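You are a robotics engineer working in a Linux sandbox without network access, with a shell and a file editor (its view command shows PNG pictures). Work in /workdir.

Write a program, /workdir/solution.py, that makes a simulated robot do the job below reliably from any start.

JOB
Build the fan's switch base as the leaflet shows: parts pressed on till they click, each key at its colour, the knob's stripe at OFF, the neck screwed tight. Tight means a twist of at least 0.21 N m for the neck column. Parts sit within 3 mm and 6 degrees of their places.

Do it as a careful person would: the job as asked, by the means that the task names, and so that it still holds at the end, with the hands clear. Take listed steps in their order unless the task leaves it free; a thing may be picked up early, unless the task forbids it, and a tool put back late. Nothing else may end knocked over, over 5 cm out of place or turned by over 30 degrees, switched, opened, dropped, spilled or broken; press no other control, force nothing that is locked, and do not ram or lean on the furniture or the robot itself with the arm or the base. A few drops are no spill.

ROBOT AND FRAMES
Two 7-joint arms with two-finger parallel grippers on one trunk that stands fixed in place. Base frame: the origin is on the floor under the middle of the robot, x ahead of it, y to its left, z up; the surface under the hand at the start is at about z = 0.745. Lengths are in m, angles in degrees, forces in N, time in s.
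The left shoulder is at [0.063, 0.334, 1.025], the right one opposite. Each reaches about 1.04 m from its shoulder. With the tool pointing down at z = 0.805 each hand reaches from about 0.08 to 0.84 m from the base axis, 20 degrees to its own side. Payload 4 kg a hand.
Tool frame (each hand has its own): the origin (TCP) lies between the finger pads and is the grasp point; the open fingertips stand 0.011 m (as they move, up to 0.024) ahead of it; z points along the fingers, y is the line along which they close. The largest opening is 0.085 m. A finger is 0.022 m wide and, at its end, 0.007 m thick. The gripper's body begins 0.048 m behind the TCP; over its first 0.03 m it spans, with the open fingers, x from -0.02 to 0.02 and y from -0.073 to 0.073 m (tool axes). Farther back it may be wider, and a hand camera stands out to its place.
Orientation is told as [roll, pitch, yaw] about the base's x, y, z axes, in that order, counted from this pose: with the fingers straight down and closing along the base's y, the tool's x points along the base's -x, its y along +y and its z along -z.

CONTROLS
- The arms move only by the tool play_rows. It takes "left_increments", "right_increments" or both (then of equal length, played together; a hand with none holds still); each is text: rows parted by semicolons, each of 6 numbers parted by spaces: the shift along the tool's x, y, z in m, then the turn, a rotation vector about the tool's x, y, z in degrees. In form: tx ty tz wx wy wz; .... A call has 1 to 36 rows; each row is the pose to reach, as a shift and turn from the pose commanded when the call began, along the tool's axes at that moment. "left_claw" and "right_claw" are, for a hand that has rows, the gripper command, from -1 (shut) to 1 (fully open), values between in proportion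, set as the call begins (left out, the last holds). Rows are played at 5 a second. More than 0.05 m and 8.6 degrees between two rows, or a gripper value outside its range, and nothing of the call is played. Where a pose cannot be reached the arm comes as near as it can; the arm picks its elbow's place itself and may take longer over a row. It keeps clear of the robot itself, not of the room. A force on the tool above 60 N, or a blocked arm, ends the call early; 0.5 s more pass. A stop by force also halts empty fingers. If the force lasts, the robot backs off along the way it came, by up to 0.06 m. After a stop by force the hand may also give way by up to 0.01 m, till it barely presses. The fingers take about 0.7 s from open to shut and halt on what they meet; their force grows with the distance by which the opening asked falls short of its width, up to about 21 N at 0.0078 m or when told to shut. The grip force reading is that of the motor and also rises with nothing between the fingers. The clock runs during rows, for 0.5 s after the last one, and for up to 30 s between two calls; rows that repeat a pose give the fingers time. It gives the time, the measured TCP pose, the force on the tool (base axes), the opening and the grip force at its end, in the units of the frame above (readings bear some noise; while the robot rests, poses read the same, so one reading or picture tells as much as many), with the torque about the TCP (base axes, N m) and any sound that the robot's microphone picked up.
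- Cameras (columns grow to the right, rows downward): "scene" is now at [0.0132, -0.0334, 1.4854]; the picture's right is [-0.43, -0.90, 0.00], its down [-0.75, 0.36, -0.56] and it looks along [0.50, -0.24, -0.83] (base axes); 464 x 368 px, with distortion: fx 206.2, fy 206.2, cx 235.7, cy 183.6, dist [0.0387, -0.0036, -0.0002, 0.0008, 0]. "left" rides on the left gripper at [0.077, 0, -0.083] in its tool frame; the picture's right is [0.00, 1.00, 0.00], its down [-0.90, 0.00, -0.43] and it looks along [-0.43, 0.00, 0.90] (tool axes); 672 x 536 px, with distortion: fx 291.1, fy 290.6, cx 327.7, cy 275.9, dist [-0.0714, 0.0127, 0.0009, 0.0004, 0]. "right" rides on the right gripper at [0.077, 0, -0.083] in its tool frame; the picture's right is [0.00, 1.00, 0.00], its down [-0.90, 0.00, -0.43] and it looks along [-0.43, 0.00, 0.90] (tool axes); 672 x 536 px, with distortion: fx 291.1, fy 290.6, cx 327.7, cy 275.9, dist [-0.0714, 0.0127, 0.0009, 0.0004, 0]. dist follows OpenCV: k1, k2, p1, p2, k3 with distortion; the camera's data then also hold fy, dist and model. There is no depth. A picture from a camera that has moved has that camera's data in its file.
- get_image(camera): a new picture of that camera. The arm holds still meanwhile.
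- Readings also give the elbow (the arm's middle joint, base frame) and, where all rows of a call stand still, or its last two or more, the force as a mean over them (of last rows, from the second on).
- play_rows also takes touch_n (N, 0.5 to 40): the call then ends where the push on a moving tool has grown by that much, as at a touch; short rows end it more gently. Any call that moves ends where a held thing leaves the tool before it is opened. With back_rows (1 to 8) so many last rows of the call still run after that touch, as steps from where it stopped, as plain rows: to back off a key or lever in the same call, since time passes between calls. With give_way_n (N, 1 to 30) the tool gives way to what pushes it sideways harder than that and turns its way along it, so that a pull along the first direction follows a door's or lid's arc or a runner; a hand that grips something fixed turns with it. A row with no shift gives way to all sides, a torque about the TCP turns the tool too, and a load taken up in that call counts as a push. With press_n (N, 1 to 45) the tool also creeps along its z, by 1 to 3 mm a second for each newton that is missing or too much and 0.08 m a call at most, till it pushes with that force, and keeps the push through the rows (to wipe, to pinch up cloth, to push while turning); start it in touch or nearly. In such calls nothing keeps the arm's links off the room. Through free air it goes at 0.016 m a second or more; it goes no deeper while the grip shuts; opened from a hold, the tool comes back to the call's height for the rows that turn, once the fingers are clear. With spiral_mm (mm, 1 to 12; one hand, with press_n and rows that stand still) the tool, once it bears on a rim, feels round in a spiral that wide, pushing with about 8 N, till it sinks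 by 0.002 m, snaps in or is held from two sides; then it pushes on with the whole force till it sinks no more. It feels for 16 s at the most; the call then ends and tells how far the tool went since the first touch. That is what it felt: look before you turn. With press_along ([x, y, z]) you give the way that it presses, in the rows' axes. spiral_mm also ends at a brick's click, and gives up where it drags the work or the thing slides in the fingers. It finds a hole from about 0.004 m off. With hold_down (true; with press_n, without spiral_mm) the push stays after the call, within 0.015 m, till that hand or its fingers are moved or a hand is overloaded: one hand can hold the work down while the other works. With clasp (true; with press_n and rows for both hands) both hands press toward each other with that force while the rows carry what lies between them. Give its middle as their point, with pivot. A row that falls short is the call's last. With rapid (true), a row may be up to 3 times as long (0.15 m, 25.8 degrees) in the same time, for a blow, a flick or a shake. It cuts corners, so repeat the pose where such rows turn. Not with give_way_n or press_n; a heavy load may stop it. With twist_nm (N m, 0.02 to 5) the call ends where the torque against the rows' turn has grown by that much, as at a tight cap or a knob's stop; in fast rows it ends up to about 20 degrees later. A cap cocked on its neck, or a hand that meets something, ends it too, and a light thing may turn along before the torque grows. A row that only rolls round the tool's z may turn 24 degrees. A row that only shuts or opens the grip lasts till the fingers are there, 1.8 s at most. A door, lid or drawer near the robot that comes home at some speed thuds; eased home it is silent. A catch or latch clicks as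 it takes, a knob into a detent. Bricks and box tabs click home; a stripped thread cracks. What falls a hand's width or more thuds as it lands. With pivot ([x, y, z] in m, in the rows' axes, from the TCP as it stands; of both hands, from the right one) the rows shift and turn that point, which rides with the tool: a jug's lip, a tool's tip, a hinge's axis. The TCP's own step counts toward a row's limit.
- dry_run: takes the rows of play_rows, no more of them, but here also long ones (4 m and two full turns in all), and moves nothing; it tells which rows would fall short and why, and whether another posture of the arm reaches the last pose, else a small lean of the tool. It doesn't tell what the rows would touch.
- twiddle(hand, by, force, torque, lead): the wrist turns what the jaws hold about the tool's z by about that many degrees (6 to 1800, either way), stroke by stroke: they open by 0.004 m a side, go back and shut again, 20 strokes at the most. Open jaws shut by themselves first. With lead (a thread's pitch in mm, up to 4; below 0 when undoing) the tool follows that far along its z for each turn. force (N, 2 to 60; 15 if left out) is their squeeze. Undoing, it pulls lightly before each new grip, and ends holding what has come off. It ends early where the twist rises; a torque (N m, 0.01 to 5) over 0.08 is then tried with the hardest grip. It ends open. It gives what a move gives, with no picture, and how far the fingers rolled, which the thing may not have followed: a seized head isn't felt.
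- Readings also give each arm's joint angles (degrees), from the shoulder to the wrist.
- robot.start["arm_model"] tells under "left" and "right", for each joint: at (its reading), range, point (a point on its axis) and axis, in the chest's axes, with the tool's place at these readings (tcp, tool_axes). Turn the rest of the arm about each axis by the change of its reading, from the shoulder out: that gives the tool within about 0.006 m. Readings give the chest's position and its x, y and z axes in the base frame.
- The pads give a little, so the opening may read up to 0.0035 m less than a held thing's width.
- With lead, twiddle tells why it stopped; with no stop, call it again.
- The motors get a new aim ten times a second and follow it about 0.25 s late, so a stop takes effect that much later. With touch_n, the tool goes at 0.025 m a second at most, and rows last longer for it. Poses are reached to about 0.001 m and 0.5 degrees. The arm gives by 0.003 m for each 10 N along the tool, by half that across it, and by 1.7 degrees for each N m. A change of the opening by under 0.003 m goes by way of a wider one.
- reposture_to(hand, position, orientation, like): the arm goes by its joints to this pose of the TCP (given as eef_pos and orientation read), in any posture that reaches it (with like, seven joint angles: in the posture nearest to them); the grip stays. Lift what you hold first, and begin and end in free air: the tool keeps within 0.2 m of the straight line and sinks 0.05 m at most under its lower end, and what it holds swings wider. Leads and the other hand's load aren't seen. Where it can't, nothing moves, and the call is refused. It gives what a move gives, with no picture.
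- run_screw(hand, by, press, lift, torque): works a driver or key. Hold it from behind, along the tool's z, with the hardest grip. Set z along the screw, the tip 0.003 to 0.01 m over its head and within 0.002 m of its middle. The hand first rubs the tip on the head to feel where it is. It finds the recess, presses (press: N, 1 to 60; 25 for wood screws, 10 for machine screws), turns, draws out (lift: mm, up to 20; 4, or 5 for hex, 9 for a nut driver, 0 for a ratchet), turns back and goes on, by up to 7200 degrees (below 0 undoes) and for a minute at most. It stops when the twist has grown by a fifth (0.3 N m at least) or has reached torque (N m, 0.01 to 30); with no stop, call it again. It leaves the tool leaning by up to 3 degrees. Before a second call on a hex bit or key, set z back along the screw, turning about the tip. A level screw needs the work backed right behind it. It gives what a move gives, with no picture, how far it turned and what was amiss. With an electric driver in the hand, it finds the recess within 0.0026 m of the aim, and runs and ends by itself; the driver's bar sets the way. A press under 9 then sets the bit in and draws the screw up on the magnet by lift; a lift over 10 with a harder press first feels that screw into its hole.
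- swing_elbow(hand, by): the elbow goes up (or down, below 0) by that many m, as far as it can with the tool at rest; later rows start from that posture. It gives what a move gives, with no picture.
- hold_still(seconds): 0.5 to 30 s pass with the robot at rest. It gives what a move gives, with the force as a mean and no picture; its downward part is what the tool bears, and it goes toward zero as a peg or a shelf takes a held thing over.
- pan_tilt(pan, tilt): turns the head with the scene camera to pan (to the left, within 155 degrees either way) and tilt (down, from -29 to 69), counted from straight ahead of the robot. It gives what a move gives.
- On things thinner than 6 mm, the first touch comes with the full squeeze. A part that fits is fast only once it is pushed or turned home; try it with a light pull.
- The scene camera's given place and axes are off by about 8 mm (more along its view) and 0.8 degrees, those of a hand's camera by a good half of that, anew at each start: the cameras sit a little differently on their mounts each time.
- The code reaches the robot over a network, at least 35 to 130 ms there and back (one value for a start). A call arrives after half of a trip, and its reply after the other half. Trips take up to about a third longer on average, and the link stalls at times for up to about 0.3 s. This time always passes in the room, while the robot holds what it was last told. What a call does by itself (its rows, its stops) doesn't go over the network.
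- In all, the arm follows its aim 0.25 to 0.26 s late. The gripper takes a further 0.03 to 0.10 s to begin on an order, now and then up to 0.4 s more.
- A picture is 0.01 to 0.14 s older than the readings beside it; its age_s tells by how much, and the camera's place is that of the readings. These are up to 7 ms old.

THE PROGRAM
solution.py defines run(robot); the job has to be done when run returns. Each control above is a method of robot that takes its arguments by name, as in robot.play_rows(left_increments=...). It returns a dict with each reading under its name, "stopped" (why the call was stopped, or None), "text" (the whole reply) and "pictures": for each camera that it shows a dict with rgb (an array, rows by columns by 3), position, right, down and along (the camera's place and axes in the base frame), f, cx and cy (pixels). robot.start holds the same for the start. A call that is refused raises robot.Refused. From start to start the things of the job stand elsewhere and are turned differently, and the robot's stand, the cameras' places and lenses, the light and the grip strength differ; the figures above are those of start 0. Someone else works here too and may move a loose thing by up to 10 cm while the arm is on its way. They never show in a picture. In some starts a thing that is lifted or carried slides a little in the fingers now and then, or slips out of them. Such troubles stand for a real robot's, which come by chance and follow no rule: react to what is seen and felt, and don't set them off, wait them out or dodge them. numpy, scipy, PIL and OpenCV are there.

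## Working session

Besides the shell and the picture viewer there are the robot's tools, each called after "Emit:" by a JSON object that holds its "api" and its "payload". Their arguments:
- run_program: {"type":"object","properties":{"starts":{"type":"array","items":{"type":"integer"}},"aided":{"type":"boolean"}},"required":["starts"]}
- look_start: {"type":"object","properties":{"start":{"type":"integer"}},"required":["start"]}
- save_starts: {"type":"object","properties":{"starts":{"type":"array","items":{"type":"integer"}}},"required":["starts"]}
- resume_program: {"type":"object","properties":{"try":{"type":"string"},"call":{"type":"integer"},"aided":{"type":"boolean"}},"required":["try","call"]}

Start 0 reads:
clock: 0.0
left_eef_pos: [0.3752, -0.027, 1.0215]
left_orientation: [0.0, 0.0, 0.1]
left_force: [-0.1, -0.1, 0.2]
left_ft_torque: [0.01, 0.0, -0.01]
left_width: 0.0853
left_grasp_force: 0.0
left_joint angles: [35.1, 25.8, -21.0, 79.7, 9.2, 76.2, 123.7]
left_elbow: [0.2111, 0.23, 1.4076]
right_eef_pos: [0.4372, -0.5066, 1.1043]
right_orientation: [0.0, 0.0, 0.0]
right_force: [-0.8, -0.5, 0.4]
right_ft_torque: [0.01, 0.01, 0.03]
right_width: 0.0853
right_grasp_force: 0.1
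right_joint angles: [2.9, 15.5, 38.7, 80.4, -9.6, 87.4, -144.8]
right_elbow: [0.1758, -0.3292, 1.4302]
chest position: [0.0, -0.0001, 1.0248]
chest axes: [[1.0, 0.0004, 0.0], [-0.0004, 1.0, 0.0], [0.0, 0.0, 1.0]]
head pan, tilt: [-25.7, 56.0]
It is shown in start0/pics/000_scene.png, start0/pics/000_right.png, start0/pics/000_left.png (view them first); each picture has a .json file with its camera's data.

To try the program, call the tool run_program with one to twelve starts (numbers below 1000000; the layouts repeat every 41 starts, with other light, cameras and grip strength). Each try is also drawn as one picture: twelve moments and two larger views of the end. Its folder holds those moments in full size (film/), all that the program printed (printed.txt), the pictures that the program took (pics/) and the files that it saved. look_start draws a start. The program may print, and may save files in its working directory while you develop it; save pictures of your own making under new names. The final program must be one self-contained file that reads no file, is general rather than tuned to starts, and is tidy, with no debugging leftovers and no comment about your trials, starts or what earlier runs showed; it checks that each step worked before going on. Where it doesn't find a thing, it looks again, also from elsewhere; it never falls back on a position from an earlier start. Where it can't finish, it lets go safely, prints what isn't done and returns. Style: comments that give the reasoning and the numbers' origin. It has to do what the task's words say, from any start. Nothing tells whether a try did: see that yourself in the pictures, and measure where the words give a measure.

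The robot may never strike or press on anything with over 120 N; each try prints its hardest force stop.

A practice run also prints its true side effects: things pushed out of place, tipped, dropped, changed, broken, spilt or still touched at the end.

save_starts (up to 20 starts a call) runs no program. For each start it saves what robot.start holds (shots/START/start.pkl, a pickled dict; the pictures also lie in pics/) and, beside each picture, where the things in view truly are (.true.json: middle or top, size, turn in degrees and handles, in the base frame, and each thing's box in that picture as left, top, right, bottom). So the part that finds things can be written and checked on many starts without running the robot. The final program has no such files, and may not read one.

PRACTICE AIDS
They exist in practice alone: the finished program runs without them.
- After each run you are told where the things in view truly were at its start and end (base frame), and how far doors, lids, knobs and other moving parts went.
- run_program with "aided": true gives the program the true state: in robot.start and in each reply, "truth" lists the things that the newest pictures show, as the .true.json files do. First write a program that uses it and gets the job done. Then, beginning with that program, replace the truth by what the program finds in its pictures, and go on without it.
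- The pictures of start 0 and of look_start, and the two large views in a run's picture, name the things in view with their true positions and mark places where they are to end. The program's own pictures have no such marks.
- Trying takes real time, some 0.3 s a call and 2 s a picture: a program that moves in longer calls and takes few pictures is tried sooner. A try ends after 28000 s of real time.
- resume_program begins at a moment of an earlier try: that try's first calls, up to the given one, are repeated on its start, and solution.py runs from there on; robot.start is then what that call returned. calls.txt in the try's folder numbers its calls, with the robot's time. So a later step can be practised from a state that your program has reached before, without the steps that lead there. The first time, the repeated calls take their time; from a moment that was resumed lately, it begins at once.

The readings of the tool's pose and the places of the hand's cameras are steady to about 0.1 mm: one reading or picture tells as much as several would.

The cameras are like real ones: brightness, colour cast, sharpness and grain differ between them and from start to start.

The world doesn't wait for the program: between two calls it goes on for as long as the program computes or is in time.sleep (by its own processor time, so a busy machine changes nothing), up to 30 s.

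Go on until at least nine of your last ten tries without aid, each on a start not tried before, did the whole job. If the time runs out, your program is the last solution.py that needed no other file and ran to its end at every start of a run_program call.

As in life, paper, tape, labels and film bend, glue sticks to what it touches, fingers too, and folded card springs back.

```bash
cd /workdir; ls -laR . | head -50; cat start0/pics/*.json; nproc; free -g; python3 -c "import numpy, scipy, cv2, PIL; print(numpy.__version__, scipy.__version__, cv2.__version__, PIL.__version__)"; python3 --version
```

```text
.:
total 16
drwxr-xr-x  4 agent agent 4096 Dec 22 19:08 .
drwxr-xr-x 22 root  root  4096 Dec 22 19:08 ..
drwxr-xr-x  2 agent agent 4096 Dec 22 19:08 pics
drwxr-xr-x  3 agent agent 4096 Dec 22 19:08 start0

./pics:
total 8
drwxr-xr-x 2 agent agent 4096 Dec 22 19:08 .
drwxr-xr-x 4 agent agent 4096 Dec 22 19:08 ..

./start0:
total 12
drwxr-xr-x 3 agent agent 4096 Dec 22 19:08 .
drwxr-xr-x 4 agent agent 4096 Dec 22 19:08 ..
drwxr-xr-x 2 agent agent 4096 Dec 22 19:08 pics

./start0/pics:
total 1168
drwxr-xr-x 2 agent agent   4096 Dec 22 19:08 .
drwxr-xr-x 3 agent agent   4096 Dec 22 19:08 ..
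-rw-r--r-- 1 agent agent    273 Jan  1  1970 000_left.json
-rw-r--r-- 1 agent agent 447327 Jan  1  1970 000_left.png
-rw-r--r-- 1 agent agent    275 Jan  1  1970 000_right.json
-rw-r--r-- 1 agent agent 441100 Jan  1  1970 000_right.png
-rw-r--r-- 1 agent agent    278 Jan  1  1970 000_scene.json
-rw-r--r-- 1 agent agent 279999 Jan  1  1970 000_scene.png
{"position": [0.2993, -0.027, 1.1053], "right": [-0.0002, 1.0, -0.0014], "down": [0.9023, 0.0008, 0.431], "along": [0.431, -0.0012, -0.9023], "f": 291.1, "cx": 327.7, "cy": 275.9, "fy": 290.6, "dist": [-0.0714, 0.0127, 0.0009, 0.0004, 0], "model": "radial", "age_s": 0.025}{"position": [0.3602, -0.5064, 1.1873], "right": [0.0002, 1.0, -0.0016], "down": [0.9022, 0.0005, 0.4312], "along": [0.4312, -0.0015, -0.9022], "f": 291.1, "cx": 327.7, "cy": 275.9, "fy": 290.6, "dist": [-0.0714, 0.0127, 0.0009, 0.0004, 0], "model": "radial", "age_s": 0.028}{"position": [0.0132, -0.0334, 1.4854], "right": [-0.434, -0.9009, 0.0], "down": [-0.7471, 0.3599, -0.5588], "along": [0.5035, -0.2425, -0.8293], "f": 206.2, "cx": 235.7, "cy": 183.6, "fy": 206.2, "dist": [0.0387, -0.0036, -0.0002, 0.0008, 0], "model": "radial", "age_s": 0.039}2
               total        used        free      shared  buff/cache   available
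Mem:               3           0           3           0           0           3
Swap:              0           0           0
2.3.5 1.16.1 4.12.0 12.3.0
Python 3.13.15
```

View /workdir/start0/pics/000_scene.png

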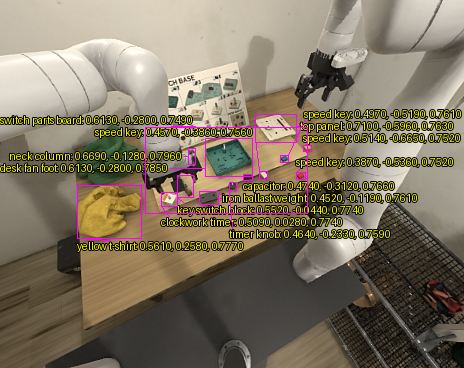

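View /workdir/start0/pics/000_right.png

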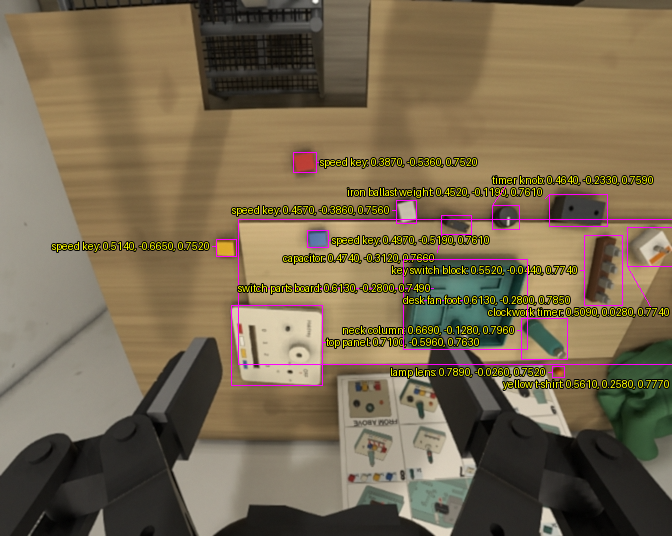

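View /workdir/start0/pics/000_left.png

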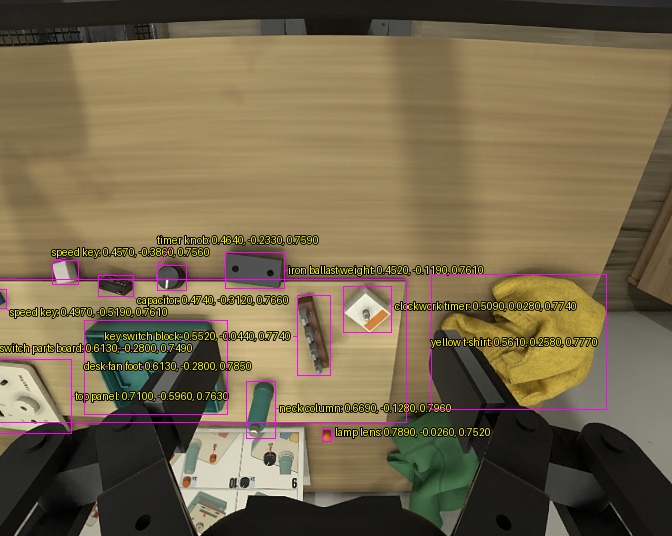

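Emit:
{"api": "save_starts", "payload": {"starts": [0,1,2,3,4,5,6,7,8,9,10,11,12,13,14,15,16,17,18,19]}}

```text
shots/0: start.pkl, pics/000_scene.true.json, pics/000_right.true.json, pics/000_left.true.json
shots/1: start.pkl, pics/000_scene.true.json, pics/000_right.true.json, pics/000_left.true.json
shots/2: start.pkl, pics/000_scene.true.json, pics/000_right.true.json, pics/000_left.true.json
shots/3: start.pkl, pics/000_scene.true.json, pics/000_right.true.json, pics/000_left.true.json
shots/4: start.pkl, pics/000_scene.true.json, pics/000_right.true.json, pics/000_left.true.json
shots/5: start.pkl, pics/000_scene.true.json, pics/000_right.true.json, pics/000_left.true.json
shots/6: start.pkl, pics/000_scene.true.json, pics/000_right.true.json, pics/000_left.true.json
shots/7: start.pkl, pics/000_scene.true.json, pics/000_right.true.json, pics/000_left.true.json
shots/8: start.pkl, pics/000_scene.true.json, pics/000_right.true.json, pics/000_left.true.json
shots/9: start.pkl, pics/000_scene.true.json, pics/000_right.true.json, pics/000_left.true.json
shots/10: start.pkl, pics/000_scene.true.json, pics/000_right.true.json, pics/000_left.true.json
shots/11: start.pkl, pics/000_scene.true.json, pics/000_right.true.json, pics/000_left.true.json
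shots/12: start.pkl, pics/000_scene.true.json, pics/000_right.true.json, pics/000_left.true.json
shots/13: start.pkl, pics/000_scene.true.json, pics/000_right.true.json, pics/000_left.true.json
shots/14: start.pkl, pics/000_scene.true.json, pics/000_right.true.json, pics/000_left.true.json
shots/15: start.pkl, pics/000_scene.true.json, pics/000_right.true.json, pics/000_left.true.json
shots/16: start.pkl, pics/000_scene.true.json, pics/000_right.true.json, pics/000_left.true.json
shots/17: start.pkl, pics/000_scene.true.json, pics/000_right.true.json, pics/000_left.true.json
shots/18: start.pkl, pics/000_scene.true.json, pics/000_right.true.json, pics/000_left.true.json
shots/19: start.pkl, pics/000_scene.true.json, pics/000_right.true.json, pics/000_left.true.json
```

Emit:
{"api": "look_start", "payload": {"start": 1}}

```text
clock: 0.0
left_eef_pos: [0.5433, -0.0001, 1.0729]
left_orientation: [0.0, 0.0, 0.0]
left_force: [0.6, -0.7, 0.1]
left_ft_torque: [-0.02, 0.01, 0.01]
left_width: 0.0854
left_grasp_force: 0.0
left_joint angles: [31.4, 40.9, -7.8, 42.4, 5.1, 97.0, 143.3]
left_elbow: [0.2988, 0.1898, 1.3424]
right_eef_pos: [0.4126, -0.4389, 1.1011]
right_orientation: [-0.1, -0.1, 0.1]
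right_force: [0.4, 0.7, -0.4]
right_ft_torque: [0.02, -0.01, 0.0]
right_width: 0.0849
right_grasp_force: 0.1
right_joint angles: [39.7, 13.7, 73.1, 89.7, -13.1, 86.3, -146.2]
right_elbow: [0.1456, -0.2723, 1.4329]
chest position: [-0.0001, -0.0, 1.0247]
chest axes: [[1.0, 0.0004, 0.0], [-0.0004, 1.0, 0.0], [0.0, 0.0, 1.0]]
head pan, tilt: [-25.6, 51.7]
pictures: runs/002_start1/pics/000_scene.png, runs/002_start1/pics/000_right.png, runs/002_start1/pics/000_left.png
```

```bash
cd /workdir; ls . shots shots/0 shots/0/pics runs runs/*; cat shots/0/pics/000_scene.true.json; echo; cat shots/0/pics/000_right.true.json; echo; python3 -c "
import pickle
d=pickle.load(open('shots/0/start.pkl','rb'))
for k,v in d.items():
    if k=='pictures':
        for c,p in v.items(): print(c,{a:(b if a!='rgb' else b.shape) for a,b in p.items()})
    else: print(k,':',v)
"
```

```text
.:
pics
runs
shots
start0

runs:
002_start1

runs/002_start1:
pics

shots:
0
1
10
11
12
13
14
15
16
17
18
19
2
3
4
5
6
7
8
9

shots/0:
pics
start.pkl

shots/0/pics:
000_left.json
000_left.png
000_left.true.json
000_right.json
000_right.png
000_right.true.json
000_scene.json
000_scene.png
000_scene.true.json
{"time_s": 0.0, "things": [{"name": "iron ballast weight", "centre": [0.452, -0.119, 0.761], "size": [0.036, 0.07, 0.022], "yaw": -8.0, "tilt": 17, "foot_top_z": [0.745, 0.776], "box": [199, 191, 218, 204]}, {"name": "top panel", "centre": [0.71, -0.596, 0.763], "size": [0.177, 0.157, 0.021], "yaw": -2.0, "tilt": 4, "foot_top_z": [0.745, 0.781], "box": [255, 114, 296, 142]}, {"name": "capacitor", "centre": [0.474, -0.312, 0.766], "size": [0.036, 0.013, 0.024], "yaw": 71.0, "tilt": 0, "foot_top_z": [0.754, 0.778], "box": [243, 174, 252, 180]}, {"name": "key switch block", "centre": [0.552, -0.044, 0.774],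 "size": [0.116, 0.02, 0.041], "yaw": 12.0, "tilt": 0, "foot_top_z": [0.754, 0.795], "box": [177, 175, 193, 197]}, {"name": "clockwork timer", "centre": [0.509, 0.028, 0.774], "size": [0.048, 0.04, 0.041], "yaw": -131.0, "tilt": 0, "foot_top_z": [0.754, 0.795], "box": [161, 192, 177, 206]}, {"name": "neck column", "centre": [0.669, -0.128, 0.796], "size": [0.032, 0.032, 0.084], "yaw": -145.0, "tilt": 0, "foot_top_z": [0.754, 0.838], "box": [188, 148, 195, 164]}, {"name": "speed key", "centre": [0.387, -0.536, 0.752], "size": [0.023, 0.028, 0.014], "yaw": -172.0, "tilt": 0, "foot_top_z": [0.745, 0.759], "box": [296, 172, 305, 179]}, {"name": "speed key", "centre": [0.457, -0.386, 0.756], "size": [0.023, 0.028, 0.014], "yaw": 104.0, "tilt": 21, "foot_top_z": [0.745, 0.768], "box": [259, 171, 267, 179]}, {"name": "speed key", "centre": [0.514, -0.665, 0.752], "size": [0.023, 0.028, 0.014], "yaw": -3.0, "tilt": 0, "foot_top_z": [0.745, 0.759], "box": [303, 145, 311, 151]}, {"name": "speed key", "centre": [0.497, -0.519, 0.761], "size": [0.023, 0.028, 0.014], "yaw": -177.0, "tilt": 0, "foot_top_z": [0.754, 0.768], "box": [280, 155, 288, 162]}, {"name": "timer knob", "centre": [0.464, -0.233, 0.759], "size": [0.032, 0.032, 0.017], "yaw": -96.0, "tilt": 25, "foot_top_z": [0.744, 0.774], "box": [229, 182, 236, 190]}, {"name": "lamp lens", "centre": [0.789, -0.026, 0.752], "size": [0.016, 0.016, 0.015], "yaw": -58.0, "tilt": 0, "foot_top_z": [0.745, 0.76]}, {"name": "yellow t-shirt", "centre": [0.561, 0.258, 0.777], "corners": [[0.462, 0.286, 0.765], [0.571, 0.133, 0.75], [0.683, 0.238, 0.755], [0.516, 0.347, 0.789]], "top_z": 0.837, "own_corners": [[0.54, 0.315, 0.746], [0.587, 0.265, 0.746], [0.551, 0.152, 0.749], [0.525, 0.23, 0.746]], "lies_open": 0.18, "neck": [0.528, 0.243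, 0.804], "box": [77, 185, 141, 238]}, {"name": "desk fan foot", "centre": [0.613, -0.28, 0.785], "size": [0.177, 0.157, 0.062], "yaw": -90.0, "tilt": 0, "foot_top_z": [0.754, 0.816], "box": [205, 138, 252, 176]}, {"name": "switch parts board", "centre": [0.613, -0.28, 0.749], "size": [0.72, 0.28, 0.009], "yaw": -90.0, "tilt": 0, "foot_top_z": [0.745, 0.754], "box": [145, 127, 307, 213]}]}
{"time_s": 0.0, "things": [{"name": "iron ballast weight", "centre": [0.452, -0.119, 0.761], "size": [0.036, 0.07, 0.022], "yaw": -8.0, "tilt": 17, "foot_top_z": [0.745, 0.776], "box": [549, 194, 607, 226]}, {"name": "top panel", "centre": [0.71, -0.596, 0.763], "size": [0.177, 0.157, 0.021], "yaw": -2.0, "tilt": 4, "foot_top_z": [0.745, 0.781], "box": [231, 305, 322, 385]}, {"name": "capacitor", "centre": [0.474, -0.312, 0.766], "size": [0.036, 0.013, 0.024], "yaw": 71.0, "tilt": 0, "foot_top_z": [0.754, 0.778], "box": [441, 215, 471, 234]}, {"name": "key switch block", "centre": [0.552, -0.044, 0.774], "size": [0.116, 0.02, 0.041], "yaw": 12.0, "tilt": 0, "foot_top_z": [0.754, 0.795], "box": [584, 235, 622, 305]}, {"name": "clockwork timer", "centre": [0.509, 0.028, 0.774], "size": [0.048, 0.04, 0.041], "yaw": -131.0, "tilt": 0, "foot_top_z": [0.754, 0.795], "box": [627, 227, 673, 266]}, {"name": "neck column", "centre": [0.669, -0.128, 0.796], "size": [0.032, 0.032, 0.084], "yaw": -145.0, "tilt": 0, "foot_top_z": [0.754, 0.838], "box": [521, 318, 567, 359]}, {"name": "speed key", "centre": [0.387, -0.536, 0.752], "size": [0.023, 0.028, 0.014], "yaw": -172.0, "tilt": 0, "foot_top_z": [0.745, 0.759], "box": [293, 152, 316, 172]}, {"name": "speed key", "centre": [0.457, -0.386, 0.756], "size": [0.023, 0.028, 0.014], "yaw": 104.0, "tilt": 21, "foot_top_z": [0.745, 0.768], "box": [396, 200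, 416, 223]}, {"name": "speed key", "centre": [0.514, -0.665, 0.752], "size": [0.023, 0.028, 0.014], "yaw": -3.0, "tilt": 0, "foot_top_z": [0.745, 0.759], "box": [216, 239, 236, 256]}, {"name": "speed key", "centre": [0.497, -0.519, 0.761], "size": [0.023, 0.028, 0.014], "yaw": -177.0, "tilt": 0, "foot_top_z": [0.754, 0.768], "box": [307, 230, 328, 247]}, {"name": "timer knob", "centre": [0.464, -0.233, 0.759], "size": [0.032, 0.032, 0.017], "yaw": -96.0, "tilt": 25, "foot_top_z": [0.744, 0.774], "box": [492, 205, 519, 229]}, {"name": "lamp lens", "centre": [0.789, -0.026, 0.752], "size": [0.016, 0.016, 0.015], "yaw": -58.0, "tilt": 0, "foot_top_z": [0.745, 0.76], "box": [552, 366, 564, 377]}, {"name": "yellow t-shirt", "centre": [0.561, 0.258, 0.777], "corners": [[0.462, 0.286, 0.765], [0.571, 0.133, 0.75], [0.683, 0.238, 0.755], [0.516, 0.347, 0.789]], "top_z": 0.837, "own_corners": [[0.54, 0.315, 0.746], [0.587, 0.265, 0.746], [0.551, 0.152, 0.749], [0.525, 0.23, 0.746]], "lies_open": 0.18, "neck": [0.528, 0.243, 0.804], "box": [679, 275, 682, 296]}, {"name": "desk fan foot", "centre": [0.613, -0.28, 0.785], "size": [0.177, 0.157, 0.062], "yaw": -90.0, "tilt": 0, "foot_top_z": [0.754, 0.816], "box": [403, 259, 527, 349]}, {"name": "switch parts board", "centre": [0.613, -0.28, 0.749], "size": [0.72, 0.28, 0.009], "yaw": -90.0, "tilt": 0, "foot_top_z": [0.745, 0.754], "box": [238, 219, 680, 364]}]}
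stopped : None
text : clock: 0.0
left_eef_pos: [0.3752, -0.027, 1.0215]
left_orientation: [0.0, 0.0, 0.1]
left_force: [-0.1, -0.1, 0.2]
left_ft_torque: [0.01, 0.0, -0.01]
left_width: 0.0853
left_grasp_force: 0.0
left_joint angles: [35.1, 25.8, -21.0, 79.7, 9.2, 76.2, 123.7]
left_elbow: [0.2111, 0.23, 1.4076]
right_eef_pos: [0.4372, -0.5066, 1.1043]
right_orientation: [0.0, 0.0, 0.0]
right_force: [-0.8, -0.5, 0.4]
right_ft_torque: [0.01, 0.01, 0.03]
right_width: 0.0853
right_grasp_force: 0.1
right_joint angles: [2.9, 15.5, 38.7, 80.4, -9.6, 87.4, -144.8]
right_elbow: [0.1758, -0.3292, 1.4302]
chest position: [0.0, -0.0001, 1.0248]
chest axes: [[1.0, 0.0004, 0.0], [-0.0004, 1.0, 0.0], [0.0, 0.0, 1.0]]
head pan, tilt: [-25.7, 56.0]
clock : 0.0
left_eef_pos : [0.3752, -0.027, 1.0215]
left_orientation : [0.0, 0.0, 0.1]
left_force : [-0.1, -0.1, 0.2]
left_ft_torque : [0.01, 0.0, -0.01]
left_width : 0.0853
left_grasp_force : 0.0
left_joint angles : [35.1, 25.8, -21.0, 79.7, 9.2, 76.2, 123.7]
left_elbow : [0.2111, 0.23, 1.4076]
right_eef_pos : [0.4372, -0.5066, 1.1043]
right_orientation : [0.0, 0.0, 0.0]
right_force : [-0.8, -0.5, 0.4]
right_ft_torque : [0.01, 0.01, 0.03]
right_width : 0.0853
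right_grasp_force : 0.1
right_joint angles : [2.9, 15.5, 38.7, 80.4, -9.6, 87.4, -144.8]
right_elbow : [0.1758, -0.3292, 1.4302]
chest position : [0.0, -0.0001, 1.0248]
chest axes : [[1.0, 0.0004, 0.0], [-0.0004, 1.0, 0.0], [0.0, 0.0, 1.0]]
head pan, tilt : [-25.7, 56.0]
scene {'position': array([ 0.0132, -0.0334,  1.4854]), 'right': array([-0.434 , -0.9009,  0.    ]), 'down': array([-0.7471,  0.3599, -0.5588]), 'along': array([ 0.5035, -0.2425, -0.8293]), 'f': 206.2, 'cx': 235.7, 'cy': 183.6, 'fy': 206.2, 'dist': array([ 0.0387, -0.0036, -0.0002,  0.0008,  0.    ]), 'model': 'radial', 'age_s': 0.039, 'rgb': (368, 464, 3)}
right {'position': array([ 0.3602, -0.5064,  1.1873]), 'right': array([ 2.0e-04,  1.0e+00, -1.6e-03]), 'down': array([9.022e-01, 5.000e-04, 4.312e-01]), 'along': array([ 0.4312, -0.0015, -0.9022]), 'f': 291.1, 'cx': 327.7, 'cy': 275.9, 'fy': 290.6, 'dist': array([-0.0714,  0.0127,  0.0009,  0.0004,  0.    ]), 'model': 'radial', 'age_s': 0.028, 'rgb': (536, 672, 3)}
left {'position': array([ 0.2993, -0.027 ,  1.1053]), 'right': array([-2.0e-04,  1.0e+00, -1.4e-03]), 'down': array([9.023e-01, 8.000e-04, 4.310e-01]), 'along': array([ 0.431 , -0.0012, -0.9023]), 'f': 291.1, 'cx': 327.7, 'cy': 275.9, 'fy': 290.6, 'dist': array([-0.0714,  0.0127,  0.0009,  0.0004,  0.    ]), 'model': 'radial', 'age_s': 0.025, 'rgb': (536, 672, 3)}
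arm_model : {'left': {'at': [35.08, 25.75, -20.96, 79.68, 9.2, 76.24, 123.66], 'range': [[-175.0, 175.0], [-126.0, 126.0], [-175.0, 175.0], [2.0, 145.0], [-175.0, 175.0], [-117.0, 117.0], [-175.0, 175.0]], 'point': [[0.06, 0.33, -0.1284], [0.0631, 0.3344, 0.0], [0.1416, 0.2871, 0.1895], [0.2113, 0.2309, 0.38], [0.3184, 0.0587, 0.3314], [0.3754, -0.027, 0.3062], [0.3752, -0.0271, 0.1388]], 'axis': [[0.0, 0.0, -1.0], [0.5747, 0.8184, 0.0], [0.3556, -0.2497, 0.9007], [0.8003, 0.5791, -0.1554], [0.5387, -0.8082, -0.2378], [0.8321, 0.5546, -0.0001], [0.0, -0.0002, -1.0]], 'slides': [False, False, False, False, False, False, False], 'tcp': [0.3752, -0.0272, -0.0033], 'tool_axes': [[-1.0, -0.0005, 0.0], [-0.0005, 1.0, -0.0002], [0.0, -0.0002, -1.0]]}, 'right': {'at': [2.94, 15.52, 38.74, 80.42, -9.65, 87.39, -144.77], 'range': [[-175.0, 175.0], [-126.0, 126.0], [-175.0, 175.0], [2.0, 145.0], [-175.0, 175.0], [-117.0, 117.0], [-175.0, 175.0]], 'point': [[0.06, -0.33, -0.1284], [0.0603, -0.3354, 0.0], [0.1168, -0.3389, 0.2027], [0.1766, -0.3308, 0.4044], [0.3503, -0.4457, 0.3938], [0.4369, -0.5066, 0.389], [0.437, -0.5064, 0.2215]], 'axis': [[0.0, 0.0, 1.0], [-0.0512, 0.9987, 0.0], [-0.2672, -0.0137, -0.9636], [0.5622, 0.8099, -0.1674], [-0.8162, 0.576, 0.0454], [0.5766, 0.817, 0.0], [-0.0001, 0.0001, 1.0]], 'slides': [False, False, False, False, False, False, False], 'tcp': [0.437, -0.5064, 0.0795], 'tool_axes': [[-1.0, -0.0003, -0.0001], [-0.0003, 1.0, -0.0001], [0.0001, -0.0001, -1.0]]}}
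```

View /workdir/runs/002_start1/pics/000_scene.png

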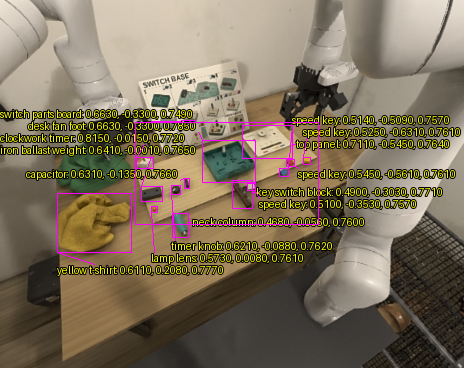

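View /workdir/runs/002_start1/pics/000_right.png

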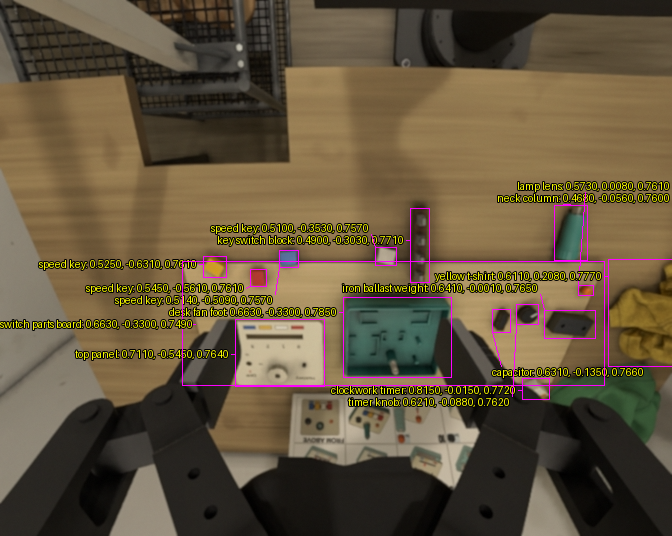

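View /workdir/runs/002_start1/pics/000_left.png

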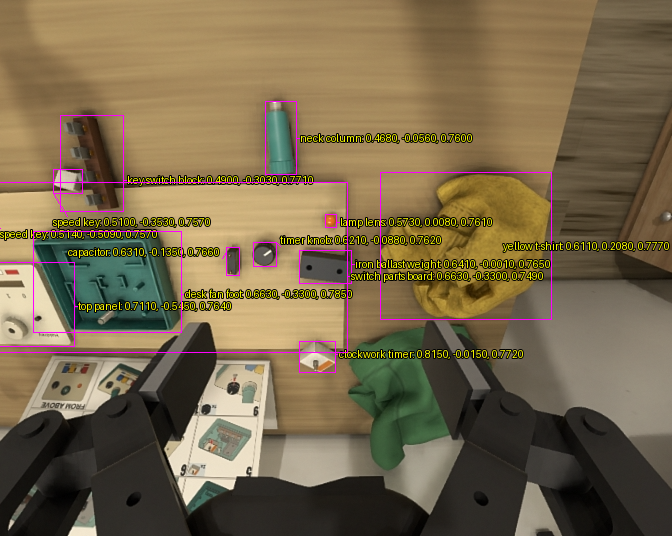

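Emit:
{"api": "save_starts", "payload": {"starts": [20,21,22,23,24,25,26,27,28,29,30,31,32,33,34,35,36,37,38,39]}}

```text
shots/20: start.pkl, pics/000_scene.true.json, pics/000_right.true.json, pics/000_left.true.json
shots/21: start.pkl, pics/000_scene.true.json, pics/000_right.true.json, pics/000_left.true.json
shots/22: start.pkl, pics/000_scene.true.json, pics/000_right.true.json, pics/000_left.true.json
shots/23: start.pkl, pics/000_scene.true.json, pics/000_right.true.json, pics/000_left.true.json
shots/24: start.pkl, pics/000_scene.true.json, pics/000_right.true.json, pics/000_left.true.json
shots/25: start.pkl, pics/000_scene.true.json, pics/000_right.true.json, pics/000_left.true.json
shots/26: start.pkl, pics/000_scene.true.json, pics/000_right.true.json, pics/000_left.true.json
shots/27: start.pkl, pics/000_scene.true.json, pics/000_right.true.json, pics/000_left.true.json
shots/28: start.pkl, pics/000_scene.true.json, pics/000_right.true.json, pics/000_left.true.json
shots/29: start.pkl, pics/000_scene.true.json, pics/000_right.true.json, pics/000_left.true.json
shots/30: start.pkl, pics/000_scene.true.json, pics/000_right.true.json, pics/000_left.true.json
shots/31: start.pkl, pics/000_scene.true.json, pics/000_right.true.json, pics/000_left.true.json
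shots/32: start.pkl, pics/000_scene.true.json, pics/000_right.true.json, pics/000_left.true.json
shots/33: start.pkl, pics/000_scene.true.json, pics/000_right.true.json, pics/000_left.true.json
shots/34: start.pkl, pics/000_scene.true.json, pics/000_right.true.json, pics/000_left.true.json
shots/35: start.pkl, pics/000_scene.true.json, pics/000_right.true.json, pics/000_left.true.json
shots/36: start.pkl, pics/000_scene.true.json, pics/000_right.true.json, pics/000_left.true.json
shots/37: start.pkl, pics/000_scene.true.json, pics/000_right.true.json, pics/000_left.true.json
shots/38: start.pkl, pics/000_scene.true.json, pics/000_right.true.json, pics/000_left.true.json
shots/39: start.pkl, pics/000_scene.true.json, pics/000_right.true.json, pics/000_left.true.json
```

Emit:
{"api": "save_starts", "payload": {"starts": [40,41,42,43,82]}}

```text
shots/40: start.pkl, pics/000_scene.true.json, pics/000_right.true.json, pics/000_left.true.json
shots/41: start.pkl, pics/000_scene.true.json, pics/000_right.true.json, pics/000_left.true.json
shots/42: start.pkl, pics/000_scene.true.json, pics/000_right.true.json, pics/000_left.true.json
shots/43: start.pkl, pics/000_scene.true.json, pics/000_right.true.json, pics/000_left.true.json
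shots/82: start.pkl, pics/000_scene.true.json, pics/000_right.true.json, pics/000_left.true.json
```

```bash
cd /workdir; mkdir -p dev; cat > dev/truth.py <<'E'
import json,glob,pickle,numpy as np
def things(s):
    out={}
    for c in ('scene','right','left'):
        for t in json.load(open(f'/workdir/shots/{s}/pics/000_{c}.true.json'))['things']:
            out[(t['name'],tuple(t['centre']))]=t
    return list(out.values())
def start(s): return pickle.load(open(f'/workdir/shots/{s}/start.pkl','rb'))
E
cd dev; python3 -c "
from truth import *
import collections
names=collections.Counter()
for s in list(range(44))+[82]:
    for t in things(s): names[t['name']]+=1
print(names)
for n in ['desk fan foot','switch parts board','top panel','neck column']:
    print(n)
    for s in list(range(44))+[82]:
        for t in things(s):
            if t['name']==n: print(s,t['centre'],t['size'],t['yaw'],t['tilt'],t['foot_top_z'],[k for k in t if k not in ('name','centre','size','yaw','tilt','foot_top_z','box')])
"
```

```text
Counter({'speed key': 179, 'iron ballast weight': 45, 'top panel': 45, 'capacitor': 45, 'key switch block': 45, 'clockwork timer': 45, 'neck column': 45, 'timer knob': 45, 'lamp lens': 43, 'yellow t-shirt': 35, 'desk fan foot': 34, 'switch parts board': 31, 'switch base leaflet': 1})
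desk fan foot
0 [0.613, -0.28, 0.785] [0.177, 0.157, 0.062] -90.0 0 [0.754, 0.816] []
1 [0.663, -0.33, 0.785] [0.177, 0.157, 0.062] -90.0 0 [0.754, 0.816] []
2 [0.713, -0.28, 0.785] [0.177, 0.157, 0.062] -90.0 0 [0.754, 0.816] []
3 [0.663, -0.28, 0.785] [0.177, 0.157, 0.062] -90.0 0 [0.754, 0.816] []
4 [0.713, -0.28, 0.785] [0.177, 0.157, 0.062] -90.0 0 [0.754, 0.816] []
6 [0.713, -0.28, 0.785] [0.177, 0.157, 0.062] -90.0 0 [0.754, 0.816] []
7 [0.613, -0.28, 0.785] [0.177, 0.157, 0.062] -90.0 0 [0.754, 0.816] []
8 [0.713, -0.33, 0.785] [0.177, 0.157, 0.062] -90.0 0 [0.754, 0.816] []
11 [0.613, -0.28, 0.785] [0.177, 0.157, 0.062] -90.0 0 [0.754, 0.816] []
12 [0.713, -0.28, 0.785] [0.177, 0.157, 0.062] -90.0 0 [0.754, 0.816] []
13 [0.663, -0.28, 0.785] [0.177, 0.157, 0.062] -90.0 0 [0.754, 0.816] []
15 [0.613, -0.38, 0.785] [0.177, 0.157, 0.062] -90.0 0 [0.754, 0.816] []
16 [0.613, -0.28, 0.785] [0.177, 0.157, 0.062] -90.0 0 [0.754, 0.816] []
17 [0.663, -0.33, 0.785] [0.177, 0.157, 0.062] -90.0 0 [0.754, 0.816] []
19 [0.663, -0.28, 0.785] [0.177, 0.157, 0.062] -90.0 0 [0.754, 0.816] []
20 [0.713, -0.28, 0.785] [0.177, 0.157, 0.062] -90.0 0 [0.754, 0.816] []
22 [0.663, -0.28, 0.785] [0.177, 0.157, 0.062] -90.0 0 [0.754, 0.816] []
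23 [0.713, -0.38, 0.785] [0.177, 0.157, 0.062] -90.0 0 [0.754, 0.816] []
24 [0.613, -0.28, 0.785] [0.177, 0.157, 0.062] -90.0 0 [0.754, 0.816] []
26 [0.613, -0.28, 0.785] [0.177, 0.157, 0.062] -90.0 0 [0.754, 0.816] []
27 [0.713, -0.28, 0.785] [0.177, 0.157, 0.062] -90.0 0 [0.754, 0.816] []
29 [0.613, -0.28, 0.785] [0.177, 0.157, 0.062] -90.0 0 [0.754, 0.816] []
30 [0.713, -0.28, 0.785] [0.177, 0.157, 0.062] -90.0 0 [0.754, 0.816] []
31 [0.663, -0.33, 0.785] [0.177, 0.157, 0.062] -90.0 0 [0.754, 0.816] []
32 [0.713, -0.28, 0.785] [0.177, 0.157, 0.062] -90.0 0 [0.754, 0.816] []
33 [0.613, -0.28, 0.785] [0.177, 0.157, 0.062] -90.0 0 [0.754, 0.816] []
34 [0.613, -0.28, 0.785] [0.177, 0.157, 0.062] -90.0 0 [0.754, 0.816] []
35 [0.613, -0.28, 0.785] [0.177, 0.157, 0.062] -90.0 0 [0.754, 0.816] []
36 [0.713, -0.33, 0.785] [0.177, 0.157, 0.062] -90.0 0 [0.754, 0.816] []
37 [0.613, -0.28, 0.785] [0.177, 0.157, 0.062] -90.0 0 [0.754, 0.816] []
38 [0.613, -0.28, 0.785] [0.177, 0.157, 0.062] -90.0 0 [0.754, 0.816] []
39 [0.613, -0.28, 0.785] [0.177, 0.157, 0.062] -90.0 0 [0.754, 0.816] []
41 [0.613, -0.28, 0.785] [0.177, 0.157, 0.062] -90.0 0 [0.754, 0.816] []
82 [0.613, -0.28, 0.785] [0.177, 0.157, 0.062] -90.0 0 [0.754, 0.816] []
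switch parts board
0 [0.613, -0.28, 0.749] [0.72, 0.28, 0.009] -90.0 0 [0.745, 0.754] []
1 [0.663, -0.33, 0.749] [0.72, 0.28, 0.009] -90.0 0 [0.745, 0.754] []
2 [0.713, -0.28, 0.749] [0.72, 0.28, 0.009] -90.0 0 [0.745, 0.754] []
4 [0.713, -0.28, 0.749] [0.72, 0.28, 0.009] -90.0 0 [0.745, 0.754] []
6 [0.713, -0.28, 0.749] [0.72, 0.28, 0.009] -90.0 0 [0.745, 0.754] []
7 [0.613, -0.28, 0.749] [0.72, 0.28, 0.009] -90.0 0 [0.745, 0.754] []
8 [0.713, -0.33, 0.749] [0.72, 0.28, 0.009] -90.0 0 [0.745, 0.754] []
11 [0.613, -0.28, 0.749] [0.72, 0.28, 0.009] -90.0 0 [0.745, 0.754] []
13 [0.663, -0.28, 0.749] [0.72, 0.28, 0.009] -90.0 0 [0.745, 0.754] []
15 [0.613, -0.38, 0.749] [0.72, 0.28, 0.009] -90.0 0 [0.745, 0.754] []
16 [0.613, -0.28, 0.749] [0.72, 0.28, 0.009] -90.0 0 [0.745, 0.754] []
17 [0.663, -0.33, 0.749] [0.72, 0.28, 0.009] -90.0 0 [0.745, 0.754] []
19 [0.663, -0.28, 0.749] [0.72, 0.28, 0.009] -90.0 0 [0.745, 0.754] []
20 [0.713, -0.28, 0.749] [0.72, 0.28, 0.009] -90.0 0 [0.745, 0.754] []
22 [0.663, -0.28, 0.749] [0.72, 0.28, 0.009] -90.0 0 [0.745, 0.754] []
23 [0.713, -0.38, 0.749] [0.72, 0.28, 0.009] -90.0 0 [0.745, 0.754] []
24 [0.613, -0.28, 0.749] [0.72, 0.28, 0.009] -90.0 0 [0.745, 0.754] []
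26 [0.613, -0.28, 0.749] [0.72, 0.28, 0.009] -90.0 0 [0.745, 0.754] []
27 [0.713, -0.28, 0.749] [0.72, 0.28, 0.009] -90.0 0 [0.745, 0.754] []
29 [0.613, -0.28, 0.749] [0.72, 0.28, 0.009] -90.0 0 [0.745, 0.754] []
30 [0.713, -0.28, 0.749] [0.72, 0.28, 0.009] -90.0 0 [0.745, 0.754] []
31 [0.663, -0.33, 0.749] [0.72, 0.28, 0.009] -90.0 0 [0.745, 0.754] []
32 [0.713, -0.28, 0.749] [0.72, 0.28, 0.009] -90.0 0 [0.745, 0.754] []
33 [0.613, -0.28, 0.749] [0.72, 0.28, 0.009] -90.0 0 [0.745, 0.754] []
34 [0.613, -0.28, 0.749] [0.72, 0.28, 0.009] -90.0 0 [0.745, 0.754] []
35 [0.613, -0.28, 0.749] [0.72, 0.28, 0.009] -90.0 0 [0.745, 0.754] []
37 [0.613, -0.28, 0.749] [0.72, 0.28, 0.009] -90.0 0 [0.745, 0.754] []
38 [0.613, -0.28, 0.749] [0.72, 0.28, 0.009] -90.0 0 [0.745, 0.754] []
39 [0.613, -0.28, 0.749] [0.72, 0.28, 0.009] -90.0 0 [0.745, 0.754] []
41 [0.613, -0.28, 0.749] [0.72, 0.28, 0.009] -90.0 0 [0.745, 0.754] []
82 [0.613, -0.28, 0.749] [0.72, 0.28, 0.009] -90.0 0 [0.745, 0.754] []
top panel
0 [0.71, -0.596, 0.763] [0.177, 0.157, 0.021] -2.0 4 [0.745, 0.781] []
1 [0.711, -0.545, 0.764] [0.177, 0.157, 0.021] -90.0 0 [0.754, 0.775] []
2 [0.761, -0.495, 0.764] [0.177, 0.157, 0.021] -90.0 0 [0.754, 0.775] []
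3 [0.711, -0.495, 0.764] [0.177, 0.157, 0.021] -90.0 0 [0.754, 0.775] []
4 [0.761, -0.495, 0.764] [0.177, 0.157, 0.021] -90.0 0 [0.754, 0.775] []
5 [0.761, -0.495, 0.764] [0.177, 0.157, 0.021] -90.0 0 [0.754, 0.775] []
6 [0.761, -0.495, 0.764] [0.177, 0.157, 0.021] -90.0 0 [0.754, 0.775] []
7 [0.661, -0.495, 0.764] [0.177, 0.157, 0.021] -90.0 0 [0.754, 0.775] []
8 [0.761, -0.545, 0.764] [0.177, 0.157, 0.021] -90.0 0 [0.754, 0.775] []
9 [0.761, -0.495, 0.764] [0.177, 0.157, 0.021] -90.0 0 [0.754, 0.775] []
10 [0.736, -0.623, 0.764] [0.177, 0.157, 0.021] 112.0 0 [0.754, 0.775] []
11 [0.661, -0.495, 0.764] [0.177, 0.157, 0.021] -90.0 0 [0.754, 0.775] []
12 [0.761, -0.495, 0.764] [0.177, 0.157, 0.021] -90.0 0 [0.754, 0.775] []
13 [0.675, -0.499, 0.764] [0.177, 0.157, 0.021] -21.0 0 [0.754, 0.775] []
14 [0.712, -0.52, 0.764] [0.177, 0.157, 0.021] -2.0 0 [0.754, 0.775] []
15 [0.661, -0.595, 0.764] [0.177, 0.157, 0.021] -90.0 0 [0.754, 0.775] []
16 [0.661, -0.495, 0.764] [0.177, 0.157, 0.021] -90.0 0 [0.754, 0.775] []
17 [0.711, -0.545, 0.764] [0.177, 0.157, 0.021] -90.0 0 [0.754, 0.775] []
18 [0.764, -0.554, 0.764] [0.177, 0.157, 0.021] -179.0 0 [0.754, 0.775] []
19 [0.711, -0.495, 0.764] [0.177, 0.157, 0.021] -90.0 0 [0.754, 0.775] []
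20 [0.753, -0.62, 0.764] [0.177, 0.157, 0.021] -112.0 0 [0.754, 0.775] []
21 [0.723, -0.54, 0.764] [0.177, 0.157, 0.021] -12.0 0 [0.754, 0.775] []
22 [0.711, -0.495, 0.764] [0.177, 0.157, 0.021] -90.0 0 [0.754, 0.775] []
23 [0.761, -0.595, 0.764] [0.177, 0.157, 0.021] -90.0 0 [0.754, 0.775] []
24 [0.661, -0.495, 0.764] [0.177, 0.157, 0.021] -90.0 0 [0.754, 0.775] []
25 [0.711, -0.495, 0.764] [0.177, 0.157, 0.021] -90.0 0 [0.754, 0.775] []
26 [0.66, -0.551, 0.764] [0.177, 0.157, 0.021] -91.0 0 [0.754, 0.775] []
27 [0.761, -0.495, 0.764] [0.177, 0.157, 0.021] -90.0 0 [0.754, 0.775] []
28 [0.672, -0.646, 0.764] [0.177, 0.157, 0.021] -97.0 5 [0.745, 0.783] []
29 [0.673, -0.602, 0.764] [0.177, 0.157, 0.021] -97.0 0 [0.754, 0.775] []
30 [0.789, -0.591, 0.763] [0.177, 0.157, 0.021] 6.0 4 [0.746, 0.781] []
31 [0.711, -0.545, 0.764] [0.177, 0.157, 0.021] -90.0 0 [0.754, 0.775] []
32 [0.761, -0.495, 0.764] [0.177, 0.157, 0.021] -90.0 0 [0.754, 0.775] []
33 [0.661, -0.495, 0.764] [0.177, 0.157, 0.021] -90.0 0 [0.754, 0.775] []
34 [0.661, -0.495, 0.764] [0.177, 0.157, 0.021] -90.0 0 [0.754, 0.775] []
35 [0.653, -0.599, 0.764] [0.177, 0.157, 0.021] -93.0 0 [0.754, 0.775] []
36 [0.68, -0.694, 0.764] [0.177, 0.157, 0.021] -90.0 6 [0.745, 0.783] []
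37 [0.661, -0.495, 0.764] [0.177, 0.157, 0.021] -90.0 0 [0.754, 0.775] []
38 [0.661, -0.495, 0.764] [0.177, 0.157, 0.021] -90.0 0 [0.754, 0.775] []
39 [0.661, -0.495, 0.764] [0.177, 0.157, 0.021] -90.0 0 [0.754, 0.775] []
40 [0.761, -0.495, 0.764] [0.177, 0.157, 0.021] -90.0 0 [0.754, 0.775] []
41 [0.71, -0.596, 0.763] [0.177, 0.157, 0.021] -2.0 4 [0.745, 0.781] []
42 [0.711, -0.545, 0.764] [0.177, 0.157, 0.021] -90.0 0 [0.754, 0.775] []
43 [0.761, -0.495, 0.764] [0.177, 0.157, 0.021] -90.0 0 [0.754, 0.775] []
82 [0.71, -0.596, 0.763] [0.177, 0.157, 0.021] -2.0 4 [0.745, 0.781] []
neck column
0 [0.669, -0.128, 0.796] [0.032, 0.032, 0.084] -145.0 0 [0.754, 0.838] []
1 [0.468, -0.056, 0.76] [0.032, 0.032, 0.084] -90.0 93 [0.735, 0.784] []
2 [0.628, 0.008, 0.796] [0.032, 0.032, 0.084] -18.0 0 [0.754, 0.838] []
3 [0.726, -0.043, 0.796] [0.032, 0.032, 0.084] 85.0 0 [0.754, 0.838] []
4 [0.596, 0.039, 0.796] [0.032, 0.032, 0.084] 130.0 0 [0.754, 0.838] []
5 [0.671, -0.022, 0.796] [0.032, 0.032, 0.084] 149.0 0 [0.754, 0.838] []
6 [0.546, -0.111, 0.787] [0.032, 0.032, 0.084] -56.0 0 [0.745, 0.829] []
7 [0.576, 0.151, 0.763] [0.032, 0.032, 0.084] -179.0 88 [0.74, 0.785] []
8 [0.605, 0.057, 0.787] [0.032, 0.032, 0.084] -121.0 0 [0.745, 0.829] []
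9 [0.643, -0.034, 0.796] [0.032, 0.032, 0.084] -161.0 0 [0.754, 0.838] []
10 [0.577, -0.058, 0.796] [0.032, 0.032, 0.084] 143.0 0 [0.754, 0.838] []
11 [0.418, -0.254, 0.76] [0.032, 0.032, 0.084] 111.0 93 [0.735, 0.784] []
12 [0.641, 0.069, 0.796] [0.032, 0.032, 0.084] -146.0 0 [0.754, 0.838] []
13 [0.552, -0.257, 0.796] [0.032, 0.032, 0.084] 99.0 0 [0.754, 0.838] []
14 [0.736, -0.049, 0.796] [0.032, 0.032, 0.084] 36.0 0 [0.754, 0.838] []
15 [0.812, -0.09, 0.76] [0.032, 0.032, 0.084] -90.0 93 [0.735, 0.784] []
16 [0.556, 0.069, 0.796] [0.032, 0.032, 0.084] 30.0 0 [0.754, 0.838] []
17 [0.672, 0.024, 0.796] [0.032, 0.032, 0.084] 23.0 0 [0.754, 0.838] []
18 [0.575, -0.006, 0.796] [0.032, 0.032, 0.084] 42.0 0 [0.754, 0.838] []
19 [0.657, 0.074, 0.796] [0.032, 0.032, 0.084] -67.0 0 [0.754, 0.838] []
20 [0.649, -0.112, 0.796] [0.032, 0.032, 0.084] 46.0 0 [0.754, 0.838] []
21 [0.519, -0.156, 0.787] [0.032, 0.032, 0.084] 39.0 0 [0.745, 0.829] []
22 [0.569, 0.059, 0.796] [0.032, 0.032, 0.084] 177.0 0 [0.754, 0.838] []
23 [0.507, -0.079, 0.787] [0.032, 0.032, 0.084] 92.0 0 [0.745, 0.829] []
24 [0.657, 0.133, 0.787] [0.032, 0.032, 0.084] -56.0 0 [0.745, 0.829] []
25 [0.672, 0.143, 0.76] [0.032, 0.032, 0.084] -170.0 93 [0.735, 0.784] []
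26 [0.442, -0.007, 0.787] [0.032, 0.032, 0.084] -121.0 0 [0.745, 0.829] []
27 [0.598, 0.025, 0.796] [0.032, 0.032, 0.084] 125.0 0 [0.754, 0.838] []
28 [0.518, -0.192, 0.787] [0.032, 0.032, 0.084] 8.0 0 [0.745, 0.829] []
29 [0.347, -0.22, 0.787] [0.032, 0.032, 0.084] 58.0 0 [0.745, 0.829] []
30 [0.58, -0.01, 0.796] [0.032, 0.032, 0.084] -108.0 0 [0.754, 0.838] []
31 [0.841, -0.055, 0.787] [0.032, 0.032, 0.084] -141.0 0 [0.745, 0.829] []
32 [0.574, -0.169, 0.796] [0.032, 0.032, 0.084] 158.0 0 [0.754, 0.838] []
33 [0.579, -0.068, 0.796] [0.032, 0.032, 0.084] 146.0 0 [0.754, 0.838] []
34 [0.666, 0.065, 0.796] [0.032, 0.032, 0.084] 121.0 0 [0.754, 0.838] []
35 [0.431, -0.152, 0.787] [0.032, 0.032, 0.084] -140.0 0 [0.745, 0.829] []
36 [0.516, -0.037, 0.76] [0.032, 0.032, 0.084] 66.0 93 [0.739, 0.78] []
37 [0.681, 0.042, 0.796] [0.032, 0.032, 0.084] 109.0 0 [0.754, 0.838] []
38 [0.75, 0.012, 0.796] [0.032, 0.032, 0.084] -5.0 0 [0.754, 0.838] []
39 [0.404, -0.006, 0.787] [0.032, 0.032, 0.084] 168.0 0 [0.745, 0.829] []
40 [0.674, -0.038, 0.796] [0.032, 0.032, 0.084] -178.0 0 [0.754, 0.838] []
41 [0.669, -0.128, 0.796] [0.032, 0.032, 0.084] -145.0 0 [0.754, 0.838] []
42 [0.468, -0.056, 0.76] [0.032, 0.032, 0.084] -90.0 93 [0.735, 0.784] []
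43 [0.628, 0.008, 0.796] [0.032, 0.032, 0.084] -18.0 0 [0.754, 0.838] []
82 [0.669, -0.128, 0.796] [0.032, 0.032, 0.084] -145.0 0 [0.754, 0.838] []
```

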